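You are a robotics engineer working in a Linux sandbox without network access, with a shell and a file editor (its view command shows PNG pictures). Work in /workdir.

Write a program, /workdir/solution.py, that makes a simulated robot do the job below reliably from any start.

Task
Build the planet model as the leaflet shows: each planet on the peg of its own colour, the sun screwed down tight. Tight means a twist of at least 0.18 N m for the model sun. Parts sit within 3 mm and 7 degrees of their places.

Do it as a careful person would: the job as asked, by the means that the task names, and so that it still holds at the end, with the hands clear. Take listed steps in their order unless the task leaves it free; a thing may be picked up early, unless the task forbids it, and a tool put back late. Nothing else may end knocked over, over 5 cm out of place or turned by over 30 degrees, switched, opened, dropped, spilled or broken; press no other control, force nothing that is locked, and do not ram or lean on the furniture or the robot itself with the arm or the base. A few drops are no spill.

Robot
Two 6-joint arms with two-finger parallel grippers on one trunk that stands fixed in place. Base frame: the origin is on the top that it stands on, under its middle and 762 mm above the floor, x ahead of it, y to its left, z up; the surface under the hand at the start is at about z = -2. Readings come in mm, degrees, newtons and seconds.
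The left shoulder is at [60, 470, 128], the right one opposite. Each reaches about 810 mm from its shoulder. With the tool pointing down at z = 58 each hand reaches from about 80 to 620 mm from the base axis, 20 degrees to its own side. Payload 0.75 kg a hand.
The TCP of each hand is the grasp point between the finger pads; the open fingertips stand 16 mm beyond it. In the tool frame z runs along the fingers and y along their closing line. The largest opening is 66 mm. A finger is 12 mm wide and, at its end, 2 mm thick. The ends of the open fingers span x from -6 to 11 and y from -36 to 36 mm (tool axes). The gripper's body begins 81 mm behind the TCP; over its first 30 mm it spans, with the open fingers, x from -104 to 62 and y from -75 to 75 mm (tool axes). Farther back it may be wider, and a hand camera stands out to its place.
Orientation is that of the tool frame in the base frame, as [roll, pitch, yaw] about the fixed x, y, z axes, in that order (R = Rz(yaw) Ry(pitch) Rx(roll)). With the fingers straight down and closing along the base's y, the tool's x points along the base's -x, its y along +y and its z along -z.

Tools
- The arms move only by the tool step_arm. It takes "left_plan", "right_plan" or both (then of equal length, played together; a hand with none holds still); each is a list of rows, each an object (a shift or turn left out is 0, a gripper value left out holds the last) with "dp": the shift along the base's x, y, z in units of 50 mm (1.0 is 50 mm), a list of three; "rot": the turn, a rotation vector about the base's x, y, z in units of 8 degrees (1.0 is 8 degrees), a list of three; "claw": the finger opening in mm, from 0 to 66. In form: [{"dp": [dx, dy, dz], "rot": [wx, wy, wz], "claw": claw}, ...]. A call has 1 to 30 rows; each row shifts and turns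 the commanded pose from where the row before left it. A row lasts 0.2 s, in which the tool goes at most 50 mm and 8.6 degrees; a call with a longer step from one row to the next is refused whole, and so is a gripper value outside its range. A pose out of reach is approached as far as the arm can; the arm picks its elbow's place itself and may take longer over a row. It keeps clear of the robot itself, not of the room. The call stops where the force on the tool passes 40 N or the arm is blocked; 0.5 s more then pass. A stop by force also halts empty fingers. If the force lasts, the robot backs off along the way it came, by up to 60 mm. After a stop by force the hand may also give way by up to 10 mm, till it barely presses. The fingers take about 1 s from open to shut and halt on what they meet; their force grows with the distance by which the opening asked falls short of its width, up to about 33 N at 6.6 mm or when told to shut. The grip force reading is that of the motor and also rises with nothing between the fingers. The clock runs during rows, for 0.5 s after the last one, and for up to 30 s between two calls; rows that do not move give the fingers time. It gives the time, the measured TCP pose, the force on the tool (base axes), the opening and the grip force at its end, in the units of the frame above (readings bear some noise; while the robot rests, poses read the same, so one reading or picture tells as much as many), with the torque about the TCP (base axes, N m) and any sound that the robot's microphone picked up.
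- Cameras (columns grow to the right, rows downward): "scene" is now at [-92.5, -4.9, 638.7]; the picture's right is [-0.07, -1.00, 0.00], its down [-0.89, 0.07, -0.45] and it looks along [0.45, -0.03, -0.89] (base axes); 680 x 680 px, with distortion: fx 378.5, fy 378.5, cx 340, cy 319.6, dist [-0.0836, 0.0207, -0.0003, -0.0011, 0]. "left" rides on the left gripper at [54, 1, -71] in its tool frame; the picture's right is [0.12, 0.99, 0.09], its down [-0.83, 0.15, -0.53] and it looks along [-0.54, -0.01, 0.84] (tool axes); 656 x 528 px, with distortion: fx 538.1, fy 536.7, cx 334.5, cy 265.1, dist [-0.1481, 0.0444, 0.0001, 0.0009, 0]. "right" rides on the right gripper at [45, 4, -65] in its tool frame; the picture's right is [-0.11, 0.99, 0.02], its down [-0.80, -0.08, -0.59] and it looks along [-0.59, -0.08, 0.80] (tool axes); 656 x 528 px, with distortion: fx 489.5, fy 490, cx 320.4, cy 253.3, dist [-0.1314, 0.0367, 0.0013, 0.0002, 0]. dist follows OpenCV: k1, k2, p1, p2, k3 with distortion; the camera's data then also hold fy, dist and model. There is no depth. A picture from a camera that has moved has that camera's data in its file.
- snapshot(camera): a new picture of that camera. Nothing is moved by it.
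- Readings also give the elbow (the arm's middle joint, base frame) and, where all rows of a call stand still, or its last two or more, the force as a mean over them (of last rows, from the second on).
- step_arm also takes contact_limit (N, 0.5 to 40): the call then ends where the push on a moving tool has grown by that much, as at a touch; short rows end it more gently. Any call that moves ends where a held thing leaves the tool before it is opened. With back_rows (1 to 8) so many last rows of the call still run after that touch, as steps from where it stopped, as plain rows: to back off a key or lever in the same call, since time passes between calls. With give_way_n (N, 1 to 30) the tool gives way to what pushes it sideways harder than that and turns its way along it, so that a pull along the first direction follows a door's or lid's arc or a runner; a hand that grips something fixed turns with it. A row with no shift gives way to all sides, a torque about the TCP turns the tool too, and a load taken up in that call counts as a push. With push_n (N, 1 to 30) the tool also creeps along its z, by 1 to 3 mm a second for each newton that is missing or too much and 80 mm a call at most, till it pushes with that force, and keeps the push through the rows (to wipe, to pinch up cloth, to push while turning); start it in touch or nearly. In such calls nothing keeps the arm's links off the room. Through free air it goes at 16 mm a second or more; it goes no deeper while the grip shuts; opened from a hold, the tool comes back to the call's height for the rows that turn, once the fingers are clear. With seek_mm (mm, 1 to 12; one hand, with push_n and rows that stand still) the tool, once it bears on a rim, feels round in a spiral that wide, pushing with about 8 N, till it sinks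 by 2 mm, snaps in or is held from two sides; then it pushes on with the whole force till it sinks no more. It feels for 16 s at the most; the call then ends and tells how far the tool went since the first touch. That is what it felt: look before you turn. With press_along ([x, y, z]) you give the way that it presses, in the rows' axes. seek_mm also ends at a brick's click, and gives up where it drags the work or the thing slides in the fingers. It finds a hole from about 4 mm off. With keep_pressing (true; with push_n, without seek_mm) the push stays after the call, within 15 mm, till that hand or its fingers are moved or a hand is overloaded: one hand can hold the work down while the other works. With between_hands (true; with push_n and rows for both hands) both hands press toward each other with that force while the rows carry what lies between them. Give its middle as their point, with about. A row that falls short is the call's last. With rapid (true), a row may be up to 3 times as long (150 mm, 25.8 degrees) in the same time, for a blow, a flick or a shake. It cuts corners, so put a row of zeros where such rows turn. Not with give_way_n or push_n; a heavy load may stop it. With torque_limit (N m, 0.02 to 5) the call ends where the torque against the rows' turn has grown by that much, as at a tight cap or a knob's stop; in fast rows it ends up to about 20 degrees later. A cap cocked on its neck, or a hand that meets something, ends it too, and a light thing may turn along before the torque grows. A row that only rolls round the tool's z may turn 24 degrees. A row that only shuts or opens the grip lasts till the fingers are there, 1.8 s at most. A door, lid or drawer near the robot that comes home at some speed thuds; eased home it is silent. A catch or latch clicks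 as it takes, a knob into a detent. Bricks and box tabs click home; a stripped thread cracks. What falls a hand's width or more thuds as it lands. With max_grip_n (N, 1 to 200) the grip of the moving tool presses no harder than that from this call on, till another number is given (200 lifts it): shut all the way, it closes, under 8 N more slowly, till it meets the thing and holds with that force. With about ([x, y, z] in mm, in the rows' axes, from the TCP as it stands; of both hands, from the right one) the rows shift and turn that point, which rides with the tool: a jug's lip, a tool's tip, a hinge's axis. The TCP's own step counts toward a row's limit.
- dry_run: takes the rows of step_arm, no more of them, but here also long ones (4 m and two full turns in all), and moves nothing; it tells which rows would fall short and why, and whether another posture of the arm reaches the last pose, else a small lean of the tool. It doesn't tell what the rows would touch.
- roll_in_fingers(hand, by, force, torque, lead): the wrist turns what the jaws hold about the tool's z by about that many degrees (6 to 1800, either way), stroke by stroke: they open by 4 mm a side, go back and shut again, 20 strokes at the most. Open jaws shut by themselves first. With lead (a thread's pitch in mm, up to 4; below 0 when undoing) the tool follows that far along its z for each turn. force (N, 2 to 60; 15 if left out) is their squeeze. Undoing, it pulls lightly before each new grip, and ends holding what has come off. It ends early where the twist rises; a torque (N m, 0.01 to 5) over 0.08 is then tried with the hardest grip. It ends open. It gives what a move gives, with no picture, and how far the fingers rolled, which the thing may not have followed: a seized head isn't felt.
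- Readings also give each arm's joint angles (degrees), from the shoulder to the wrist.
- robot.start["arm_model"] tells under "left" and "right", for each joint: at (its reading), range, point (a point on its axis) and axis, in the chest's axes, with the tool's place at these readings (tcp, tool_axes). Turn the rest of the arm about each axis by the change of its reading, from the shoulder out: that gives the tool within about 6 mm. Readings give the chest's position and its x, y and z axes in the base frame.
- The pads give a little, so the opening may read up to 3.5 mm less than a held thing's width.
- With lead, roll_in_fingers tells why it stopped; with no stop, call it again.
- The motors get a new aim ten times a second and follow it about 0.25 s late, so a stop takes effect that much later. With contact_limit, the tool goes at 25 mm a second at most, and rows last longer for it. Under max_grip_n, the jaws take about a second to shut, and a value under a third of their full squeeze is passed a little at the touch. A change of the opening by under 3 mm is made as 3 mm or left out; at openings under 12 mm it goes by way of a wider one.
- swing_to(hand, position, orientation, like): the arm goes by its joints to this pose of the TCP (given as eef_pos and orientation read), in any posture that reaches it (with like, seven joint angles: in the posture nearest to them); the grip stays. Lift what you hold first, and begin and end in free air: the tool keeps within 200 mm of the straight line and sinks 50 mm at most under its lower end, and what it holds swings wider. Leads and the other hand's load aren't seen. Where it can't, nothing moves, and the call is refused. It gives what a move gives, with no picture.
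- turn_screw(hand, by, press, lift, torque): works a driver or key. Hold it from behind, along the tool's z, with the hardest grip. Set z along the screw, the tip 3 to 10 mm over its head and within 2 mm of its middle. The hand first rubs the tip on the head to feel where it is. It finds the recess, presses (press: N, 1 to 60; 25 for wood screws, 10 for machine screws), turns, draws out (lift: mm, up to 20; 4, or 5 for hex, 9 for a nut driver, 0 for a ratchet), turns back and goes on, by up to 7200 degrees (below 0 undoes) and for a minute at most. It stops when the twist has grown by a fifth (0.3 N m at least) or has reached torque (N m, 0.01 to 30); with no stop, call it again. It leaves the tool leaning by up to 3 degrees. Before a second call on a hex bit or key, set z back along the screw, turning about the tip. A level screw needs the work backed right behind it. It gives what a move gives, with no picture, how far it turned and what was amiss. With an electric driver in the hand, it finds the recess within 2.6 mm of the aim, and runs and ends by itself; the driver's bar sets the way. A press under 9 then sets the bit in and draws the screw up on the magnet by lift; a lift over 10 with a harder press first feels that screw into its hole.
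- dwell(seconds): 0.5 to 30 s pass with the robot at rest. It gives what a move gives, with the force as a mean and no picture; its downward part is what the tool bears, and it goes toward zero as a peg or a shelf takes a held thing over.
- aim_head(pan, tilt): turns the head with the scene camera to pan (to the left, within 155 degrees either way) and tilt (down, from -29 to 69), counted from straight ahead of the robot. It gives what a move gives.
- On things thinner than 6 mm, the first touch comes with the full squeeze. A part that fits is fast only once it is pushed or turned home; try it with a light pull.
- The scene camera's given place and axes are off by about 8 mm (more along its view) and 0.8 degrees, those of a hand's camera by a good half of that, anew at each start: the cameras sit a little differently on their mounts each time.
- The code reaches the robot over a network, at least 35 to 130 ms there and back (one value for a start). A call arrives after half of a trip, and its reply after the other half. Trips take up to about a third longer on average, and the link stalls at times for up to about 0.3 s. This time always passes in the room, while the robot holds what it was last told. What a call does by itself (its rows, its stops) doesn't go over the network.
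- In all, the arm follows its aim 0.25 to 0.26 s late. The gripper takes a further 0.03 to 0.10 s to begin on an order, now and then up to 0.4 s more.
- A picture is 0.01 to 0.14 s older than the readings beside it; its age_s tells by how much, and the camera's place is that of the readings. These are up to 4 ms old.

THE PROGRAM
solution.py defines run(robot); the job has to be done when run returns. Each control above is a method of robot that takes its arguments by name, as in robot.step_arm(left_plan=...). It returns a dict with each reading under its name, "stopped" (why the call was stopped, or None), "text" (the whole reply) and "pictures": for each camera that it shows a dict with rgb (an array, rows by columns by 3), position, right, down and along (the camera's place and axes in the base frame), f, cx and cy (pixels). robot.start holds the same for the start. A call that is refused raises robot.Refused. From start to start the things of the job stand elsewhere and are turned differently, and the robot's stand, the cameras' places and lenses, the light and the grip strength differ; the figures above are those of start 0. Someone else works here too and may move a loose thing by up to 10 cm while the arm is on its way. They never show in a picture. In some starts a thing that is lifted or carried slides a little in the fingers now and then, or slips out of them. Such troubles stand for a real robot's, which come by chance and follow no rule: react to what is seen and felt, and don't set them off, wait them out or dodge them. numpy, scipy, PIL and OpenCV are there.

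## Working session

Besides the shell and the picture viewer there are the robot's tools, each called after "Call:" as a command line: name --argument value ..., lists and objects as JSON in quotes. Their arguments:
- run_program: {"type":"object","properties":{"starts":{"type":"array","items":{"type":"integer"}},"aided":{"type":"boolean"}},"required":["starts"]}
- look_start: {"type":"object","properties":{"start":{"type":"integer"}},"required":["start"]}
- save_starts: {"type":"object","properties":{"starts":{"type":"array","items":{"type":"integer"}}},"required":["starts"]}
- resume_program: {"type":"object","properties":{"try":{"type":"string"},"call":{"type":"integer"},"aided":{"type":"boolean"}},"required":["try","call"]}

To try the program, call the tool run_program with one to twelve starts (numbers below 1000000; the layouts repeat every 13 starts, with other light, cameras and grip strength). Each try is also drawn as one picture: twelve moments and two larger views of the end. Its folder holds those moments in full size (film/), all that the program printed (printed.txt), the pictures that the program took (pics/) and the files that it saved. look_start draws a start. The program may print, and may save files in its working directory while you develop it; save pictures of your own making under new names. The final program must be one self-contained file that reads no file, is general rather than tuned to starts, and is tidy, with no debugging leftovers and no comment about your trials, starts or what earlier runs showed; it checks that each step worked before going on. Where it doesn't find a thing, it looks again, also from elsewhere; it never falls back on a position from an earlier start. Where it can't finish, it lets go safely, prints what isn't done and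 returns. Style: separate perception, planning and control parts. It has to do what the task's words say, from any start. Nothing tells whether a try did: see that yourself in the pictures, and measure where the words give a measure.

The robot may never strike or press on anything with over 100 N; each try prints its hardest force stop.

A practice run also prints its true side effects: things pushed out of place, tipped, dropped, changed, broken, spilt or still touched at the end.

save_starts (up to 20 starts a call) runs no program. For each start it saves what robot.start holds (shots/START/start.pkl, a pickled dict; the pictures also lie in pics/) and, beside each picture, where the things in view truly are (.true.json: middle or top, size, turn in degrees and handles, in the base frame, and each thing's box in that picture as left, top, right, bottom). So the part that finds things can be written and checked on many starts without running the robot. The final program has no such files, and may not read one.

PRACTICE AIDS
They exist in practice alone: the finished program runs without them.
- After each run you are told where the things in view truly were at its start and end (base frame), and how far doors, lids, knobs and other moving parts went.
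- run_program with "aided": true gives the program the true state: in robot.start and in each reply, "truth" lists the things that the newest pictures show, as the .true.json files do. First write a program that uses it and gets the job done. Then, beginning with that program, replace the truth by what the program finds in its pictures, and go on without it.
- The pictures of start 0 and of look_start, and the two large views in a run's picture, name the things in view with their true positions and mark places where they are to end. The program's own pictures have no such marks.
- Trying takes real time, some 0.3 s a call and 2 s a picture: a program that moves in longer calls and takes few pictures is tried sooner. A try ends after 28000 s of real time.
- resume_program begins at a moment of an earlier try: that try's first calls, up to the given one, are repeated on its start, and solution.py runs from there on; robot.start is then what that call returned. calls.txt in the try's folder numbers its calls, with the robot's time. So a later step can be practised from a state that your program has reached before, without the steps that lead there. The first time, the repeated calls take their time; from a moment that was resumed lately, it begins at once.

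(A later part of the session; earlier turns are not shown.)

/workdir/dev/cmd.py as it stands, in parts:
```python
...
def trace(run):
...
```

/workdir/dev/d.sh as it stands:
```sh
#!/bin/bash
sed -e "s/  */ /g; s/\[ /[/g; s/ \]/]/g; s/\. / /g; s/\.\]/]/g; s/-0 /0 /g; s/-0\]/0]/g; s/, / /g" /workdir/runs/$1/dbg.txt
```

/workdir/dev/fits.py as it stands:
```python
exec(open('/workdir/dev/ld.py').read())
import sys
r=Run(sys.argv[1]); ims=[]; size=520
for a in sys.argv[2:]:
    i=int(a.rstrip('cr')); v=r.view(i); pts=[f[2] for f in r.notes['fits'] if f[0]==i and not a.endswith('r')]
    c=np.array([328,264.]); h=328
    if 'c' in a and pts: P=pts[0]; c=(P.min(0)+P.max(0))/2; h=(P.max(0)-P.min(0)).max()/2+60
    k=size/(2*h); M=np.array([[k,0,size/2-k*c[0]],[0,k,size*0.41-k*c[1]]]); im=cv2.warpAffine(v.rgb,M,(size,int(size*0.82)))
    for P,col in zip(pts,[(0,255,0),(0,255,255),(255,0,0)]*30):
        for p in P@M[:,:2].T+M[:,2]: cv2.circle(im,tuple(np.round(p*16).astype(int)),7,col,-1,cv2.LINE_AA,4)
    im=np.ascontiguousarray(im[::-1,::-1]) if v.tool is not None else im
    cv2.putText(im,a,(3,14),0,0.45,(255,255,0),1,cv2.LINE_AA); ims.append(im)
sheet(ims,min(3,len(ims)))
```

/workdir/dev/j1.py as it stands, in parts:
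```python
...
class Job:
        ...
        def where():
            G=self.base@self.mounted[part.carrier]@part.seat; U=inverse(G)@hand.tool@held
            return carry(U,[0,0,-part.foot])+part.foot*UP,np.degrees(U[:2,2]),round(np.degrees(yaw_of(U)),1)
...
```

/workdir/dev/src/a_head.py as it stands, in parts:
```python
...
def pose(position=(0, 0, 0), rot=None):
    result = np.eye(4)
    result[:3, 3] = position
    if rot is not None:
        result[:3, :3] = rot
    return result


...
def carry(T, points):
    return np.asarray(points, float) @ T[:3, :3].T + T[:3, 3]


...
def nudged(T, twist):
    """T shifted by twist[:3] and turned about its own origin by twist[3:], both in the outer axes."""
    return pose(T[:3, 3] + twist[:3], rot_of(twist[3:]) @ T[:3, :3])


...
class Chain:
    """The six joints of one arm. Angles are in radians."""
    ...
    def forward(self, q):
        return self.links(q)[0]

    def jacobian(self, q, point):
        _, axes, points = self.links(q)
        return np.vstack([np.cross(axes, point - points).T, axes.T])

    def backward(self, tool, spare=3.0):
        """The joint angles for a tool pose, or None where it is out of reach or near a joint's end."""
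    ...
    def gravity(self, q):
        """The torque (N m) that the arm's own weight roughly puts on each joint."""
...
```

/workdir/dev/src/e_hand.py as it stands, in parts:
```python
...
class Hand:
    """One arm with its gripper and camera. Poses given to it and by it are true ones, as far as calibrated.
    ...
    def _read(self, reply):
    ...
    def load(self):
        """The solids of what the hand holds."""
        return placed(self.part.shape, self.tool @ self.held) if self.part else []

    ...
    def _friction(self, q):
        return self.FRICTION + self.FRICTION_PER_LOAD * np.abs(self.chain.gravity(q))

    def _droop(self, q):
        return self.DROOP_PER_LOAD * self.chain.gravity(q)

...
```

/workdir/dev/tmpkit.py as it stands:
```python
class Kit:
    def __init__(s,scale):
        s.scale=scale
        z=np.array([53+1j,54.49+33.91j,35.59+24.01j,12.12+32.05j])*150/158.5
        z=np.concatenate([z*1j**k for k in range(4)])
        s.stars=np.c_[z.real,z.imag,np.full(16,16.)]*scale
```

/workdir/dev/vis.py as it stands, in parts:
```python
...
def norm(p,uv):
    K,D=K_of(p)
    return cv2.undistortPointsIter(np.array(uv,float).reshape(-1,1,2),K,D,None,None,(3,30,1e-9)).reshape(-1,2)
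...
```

View /tmp/a.png

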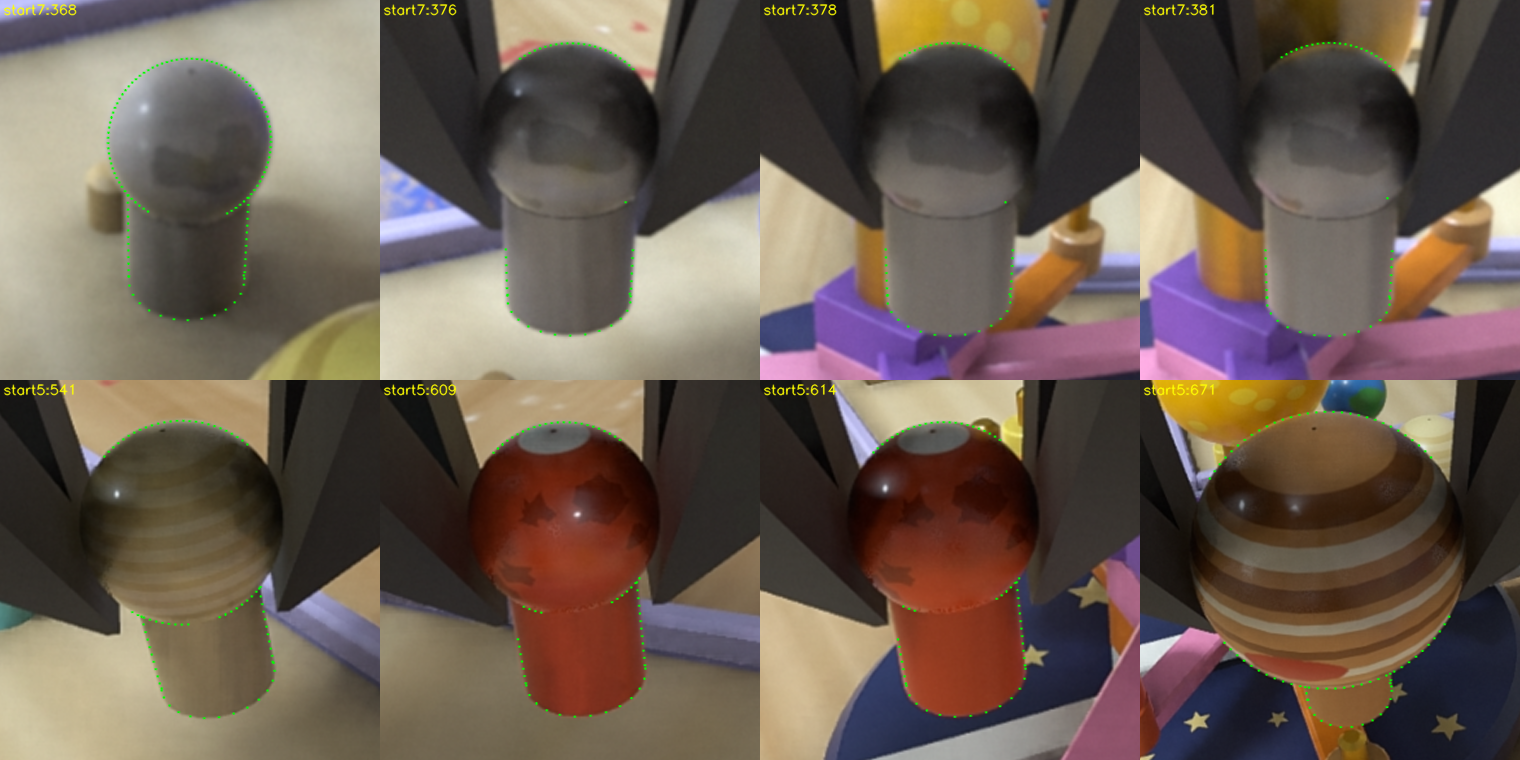

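```bash
cd /workdir && cat > dev/play.py <<'EOF'
exec(open('/workdir/dev/ld.py').read())
import sys,re
def P(r,s): return pose(r[s+'_eef_pos'],Rotation.from_euler('xyz',r[s+'_orientation'],degrees=True).as_matrix())
def readq(ch,r,s):
    h=Hand.__new__(Hand); h.side=s; h.chain=ch; h._read(r); return h.q
def collect(run):
    L=pickle.load(open(f'/workdir/runs/{run}/log.pkl','rb')); st=L['start']
    ch={s:Chain(st['arm_model'][s],st['chest position']) for s in ('left','right')}
    q={s:readq(ch[s],st,s) for s in ch}; out=[]
    for i,e in enumerate(L['log'],1):
        if e['call']!='step_arm': continue
        r=e['reply']; s='left' if 'left_plan' in e['args'] else 'right'; rows=e['args'][s+'_plan']
        qn=readq(ch[s],r,s)
        tw=np.array([np.r_[np.array(x.get('dp',[0,0,0]))*50,np.radians(8)*np.array(x.get('rot',[0,0,0]))] for x in rows])
        out.append(dict(run=run,i=i,side=s,ch=ch[s],q0=q[s],q1=qn,tw=tw,f=np.array(r[s+'_force']),stop=bool(r['stopped']),claw=any('claw' in x for x in rows),t=r['t'],raw=np.radians(np.delete(r[s+'_joint angles'],2))))
        q[s]=qn
    return out
if __name__=='__main__':
    D=sum((collect(r) for r in sys.argv[1:]),[])
    pickle.dump([{k:v for k,v in d.items() if k!='ch'} | dict(sh=d['ch'].shoulder,sense=d['ch'].sense,lim=d['ch'].limits) for d in D],open('/tmp/play.pkl','wb'))
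    print(len(D))
EOF
python dev/play.py 014_start0 014_start5 014_start7 014_start11 && cat > dev/play2.py <<'EOF'
exec(open('/workdir/dev/ld.py').read())
D=pickle.load(open('/tmp/play.pkl','rb'))
def chain(d):
    c=Chain.__new__(Chain); c.shoulder=d['sh']; c.sense=d['sense']; c.limits=d['lim']*1.2; return c
H=Hand.__new__(Hand)
# joint-space command increments, computed from an estimated command posture
S={}; rec=[]
for d in D:
    ch=H.chain=chain(d); key=(d['run'],d['side']); s=S.get(key,np.zeros(6)); q=d['q0']
    c=q+s-H._droop(q); T=ch.forward(c); qq=q.copy(); a0=q+s; A=[]; ok=True
    for tw in d['tw']:
        T=nudged(T,tw); c=ch.backward(T,0)
        if c is None: ok=False; break
        a=c+H._droop(c); f=H._friction(qq); qq=np.clip(qq,a-f,a+f); A.append(a)
    if not ok or d['stop']:
        S[key]=np.clip(H._droop(d['q1']),-H._friction(d['q1']),H._friction(d['q1'])); d['A']=None; continue
    dq=d['q1']-q; sn=a-qq; trans=not np.any(d['tw'][:,3:])
    if trans:
        sn=np.clip(a-d['q1'],-f,f); sn=np.where(np.abs(dq)>np.radians(.15),np.sign(dq)*f,sn)
    d.update(A=np.array(A)-a0,s0=s,trans=trans,pred=qq-q,g=ch.gravity(q),J=ch.jacobian(q,carry(ch.forward(q),[5,0,18]))[:3],fr=f)
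    S[key]=sn
pickle.dump(D,open('/tmp/play2.pkl','wb'))
N=[d for p,d in zip(D,D[1:]) if d['A'] is not None and d['trans'] and not d['claw'] and d['f'][2]<3 and p['f'][2]<3 and len(d['tw'])<7]
print(len(N))
for name,fn in (('naive',lambda d:d['A'][-1]),('play',lambda d:d['pred'])):
    E=np.array([d['J']@(d['q1']-d['q0']-fn(d)) for d in N]); print(name,'lat',np.percentile(np.linalg.norm(E[:,:2],axis=1),[50,80,95]),'z',np.percentile(abs(E[:,2]),[50,80,95]))
# per joint: moved against lead+command, binned
for j in range(5):
    x=np.array([np.degrees((d['s0'][j]+d['A'][-1][j]))*np.sign(d['A'][-1][j]) for d in N]); y=np.array([np.degrees(d['q1'][j]-d['q0'][j])*np.sign(d['A'][-1][j]) for d in N])
    s0=np.array([d['s0'][j]/d['fr'][j]*np.sign(d['A'][-1][j]) for d in N]); c=np.array([abs(np.degrees(d['A'][-1][j])) for d in N])
    for lab,m in (('rev',s0<-0.8),('same',s0>0.8)):
        row=[]
        for lo,hi in ((0,.1),(.1,.2),(.2,.35),(.35,.5),(.5,.8),(.8,1.2),(1.2,1.8),(1.8,5)):
            k=m&(c>=lo)&(c<hi)
            row.append(f'{c[k].mean():.2f}:{(c-y)[k].mean():.2f}±{(c-y)[k].std():.2f}({k.sum()})' if k.sum()>2 else '-')
        print('J',j+1,lab,*row)
EOF
python dev/play2.py
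```

```text
1585
526
naive lat [0.79 2.63 4.52] z [1.64 4.3  8.85]
play lat [0.55 0.96 1.5 ] z [0.47 1.07 2.  ]
J 1 rev 0.03:0.04±0.05(69) 0.15:0.14±0.04(10) 0.27:0.27±0.05(31) 0.41:0.30±0.08(19) 0.58:0.31±0.12(7) - - -
J 1 same 0.03:-0.01±0.05(101) 0.15:0.01±0.09(43) 0.27:0.01±0.07(45) 0.43:0.03±0.06(44) 0.58:-0.05±0.10(30) 0.88:0.09±0.18(4) - -
J 2 rev 0.05:0.08±0.06(36) 0.15:0.15±0.03(26) 0.26:0.28±0.04(13) 0.40:0.42±0.05(14) 0.61:0.62±0.08(12) 0.91:0.91±0.09(5) - -
J 2 same 0.05:-0.01±0.06(32) 0.15:-0.00±0.08(28) 0.27:0.02±0.11(46) 0.41:0.02±0.13(42) 0.62:0.04±0.10(43) 0.97:0.04±0.16(25) 1.38:0.01±0.15(16) -
J 3 rev 0.05:0.07±0.04(8) 0.13:0.14±0.05(10) 0.30:0.30±0.04(8) 0.41:0.41±0.03(10) 0.67:0.66±0.09(15) 0.99:0.82±0.21(30) 1.48:0.87±0.25(49) 2.52:0.91±0.22(24)
J 3 same 0.05:-0.06±0.16(17) 0.15:-0.01±0.12(20) 0.26:-0.02±0.11(20) 0.42:-0.00±0.10(34) 0.65:0.02±0.18(66) 1.01:0.01±0.16(79) 1.48:0.05±0.16(50) 2.33:0.01±0.15(56)
J 4 rev 0.03:0.03±0.04(65) 0.16:0.09±0.21(8) 0.27:0.14±0.26(11) 0.46:0.20±0.10(9) 0.58:0.23±0.11(6) - 1.43:0.41±0.26(4) -
J 4 same 0.03:-0.01±0.06(117) 0.14:0.01±0.08(23) 0.27:0.02±0.12(23) 0.42:-0.01±0.11(17) 0.62:0.03±0.08(20) 0.94:-0.07±0.13(10) 1.45:-0.01±0.12(26) 2.05:-0.03±0.11(8)
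J 5 rev 0.04:0.06±0.03(12) - 0.24:0.21±0.02(4) 0.41:0.36±0.05(7) 0.55:0.44±0.18(12) 1.08:0.38±0.14(5) 1.50:0.37±0.18(50) 2.52:0.47±0.12(30)
J 5 same 0.05:-0.05±0.09(10) 0.15:-0.02±0.07(10) 0.29:0.03±0.10(20) 0.44:-0.02±0.08(28) 0.63:0.02±0.11(44) 1.02:0.03±0.16(38) 1.46:0.01±0.15(174) 2.15:0.00±0.11(63)
```

```bash
cd /workdir && python - <<'EOF' | sed -e "s/  */ /g; s/\[ /[/g; s/ \]/]/g"
exec(open('dev/cmd.py').read().split("if __name__")[0])
for o in trace('014_start7'):
    if 497<=o['i']<=502 and not o['snap']: print(o['i'],o['side'],o['n'],o['dc'],o['pos'],o['off'],o['f'])
L=pickle.load(open('runs/014_start7/log.pkl','rb')); print(L['log'][501]['reply']['text'].split('right_eef')[1])
L=pickle.load(open('runs/014_start5/log.pkl','rb')); print(L['log'][469]['reply']['text'].split('right_eef')[1]);print(L['log'][480]['reply']['text'].split('right_eef')[1])
EOF
dev/d.sh 014_start7 | tail -4 | cut -c1-150; ls runs/014_start7/film; python dev/fits.py 014_start5 694r 696r 698r
```

```text
498 right 21 [-189.8 265.13 -190.76] [92.5 -194. 44.8] [-1.73 -0.42 -7.37] [-0.1 0.3 0.8]
499 right 3 [1.35 -0.5 -15.41] [92.9 -194.7 30.] [-0.77 -0.22 -7.98] [0.2 1. 1.]
500 right 4 [-0.22 -0.08 -7.97] [93. -195. 22.7] [-1.1 -0. -8.65] [-0.2 0. 1.]
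501 right 4 [-0.23 -0.08 -7.97] [93.6 -193.9 14.3] [-1.93 -1.19 -8.22] [0.9 1. 1.3]
502 right 4 [-0.23 -0.08 -7.97] [93. -194.6 12.4] [-1.56 -0.57 -14.29] [-0.8 0.1 6.4]
_pos: [93.0, -194.6, 12.4]
right_orientation: [-178.1, 18.7, -55.6]
right_force: [-0.8, 0.1, 6.4]
right_ft_torque: [0.01, -0.02, -0.03]
right_gripper_width: 4.8
right_finger_force: 32.9
right_joint angles: [73.7, -4.5, 0.0, 144.7, 27.7, 29.1, -73.5]
right_elbow: [70.1, -436.1, 432.0]
right joints allow a turn about the tool's z of: [250.0, -100.0]
chest position: [0.0, -0.0, 128.0]
chest axes: [[1.0, 0.0, 0.0], [0.0, 1.0, 0.0], [0.0, 0.0, 1.0]]
head pan, tilt: [-10.1, 61.8]
stops so far: 1, the hardest at 51 N
stopped in row 4 (right hand): the force on the tool passed its limit at 51 N (the readings are from after the stop); the commanded pose is now the measured one
_pos: [205.5, -459.8, 73.7]
right_orientation: [-178.7, 26.4, 150.7]
right_force: [-0.8, -1.7, 2.0]
right_ft_torque: [-0.02, 0.08, -0.04]
right_gripper_width: 33.1
right_finger_force: 0.0
right_joint angles: [39.3, -48.3, 0.0, 161.8, -28.9, 60.8, 81.9]
right_elbow: [-82.9, -586.9, 372.0]
right hand out of reach, approached as far as the arm can: row 3 (row 3: the arm would meet the robot's body; short by 8.0 mm and 0.0 degrees)
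right joints allow a turn about the tool's z of: [0.0, -50.0]
chest position: [0.1, -0.1, 128.0]
chest axes: [[1.0, 0.0, 0.0], [0.0, 1.0, 0.0], [0.0, 0.0, 1.0]]
head pan, tilt: [-11.4, 51.3]
_pos: [189.4, -452.7, 106.7]
right_orientation: [-178.2, 26.2, 153.1]
right_force: [0.3, -0.8, 0.9]
right_ft_torque: [0.04, 0.02, 0.04]
right_gripper_width: 33.1
right_finger_force: 0.0
right_joint angles: [49.5, -54.8, 0.0, 157.1, -26.9, 74.8, 83.3]
right_elbow: [-77.0, -630.0, 350.0]
right joints allow a turn about the tool's z of: [80.0, -200.0]
chest position: [0.1, -0.1, 128.0]
chest axes: [[1.0, 0.0, 0.0], [0.0, 1.0, 0.0], [0.0, 0.0, 1.0]]
head pan, tilt: [-11.4, 51.3]
[500] lower 7.3 of 20 lag 0.7 [-0.2 0.0 1.0]
[501] lower 15.7 of 20 lag -0.4 [0.9 1.0 1.3]
[502] ROBOT step_arm ['stops so far: 1 the hardest at 51 N' 'stopped in row 4 (right hand): the force on the tool passed its limit at 51 N (the readin
[502] END 791.7 real 1093 cpu 81
00_0s.png
01_33s.png
02_71s.png
03_115s.png
04_163s.png
05_243s.png
06_338s.png
07_436s.png
08_601s.png
09_675s.png
10_754s.png
11_792s.png
```

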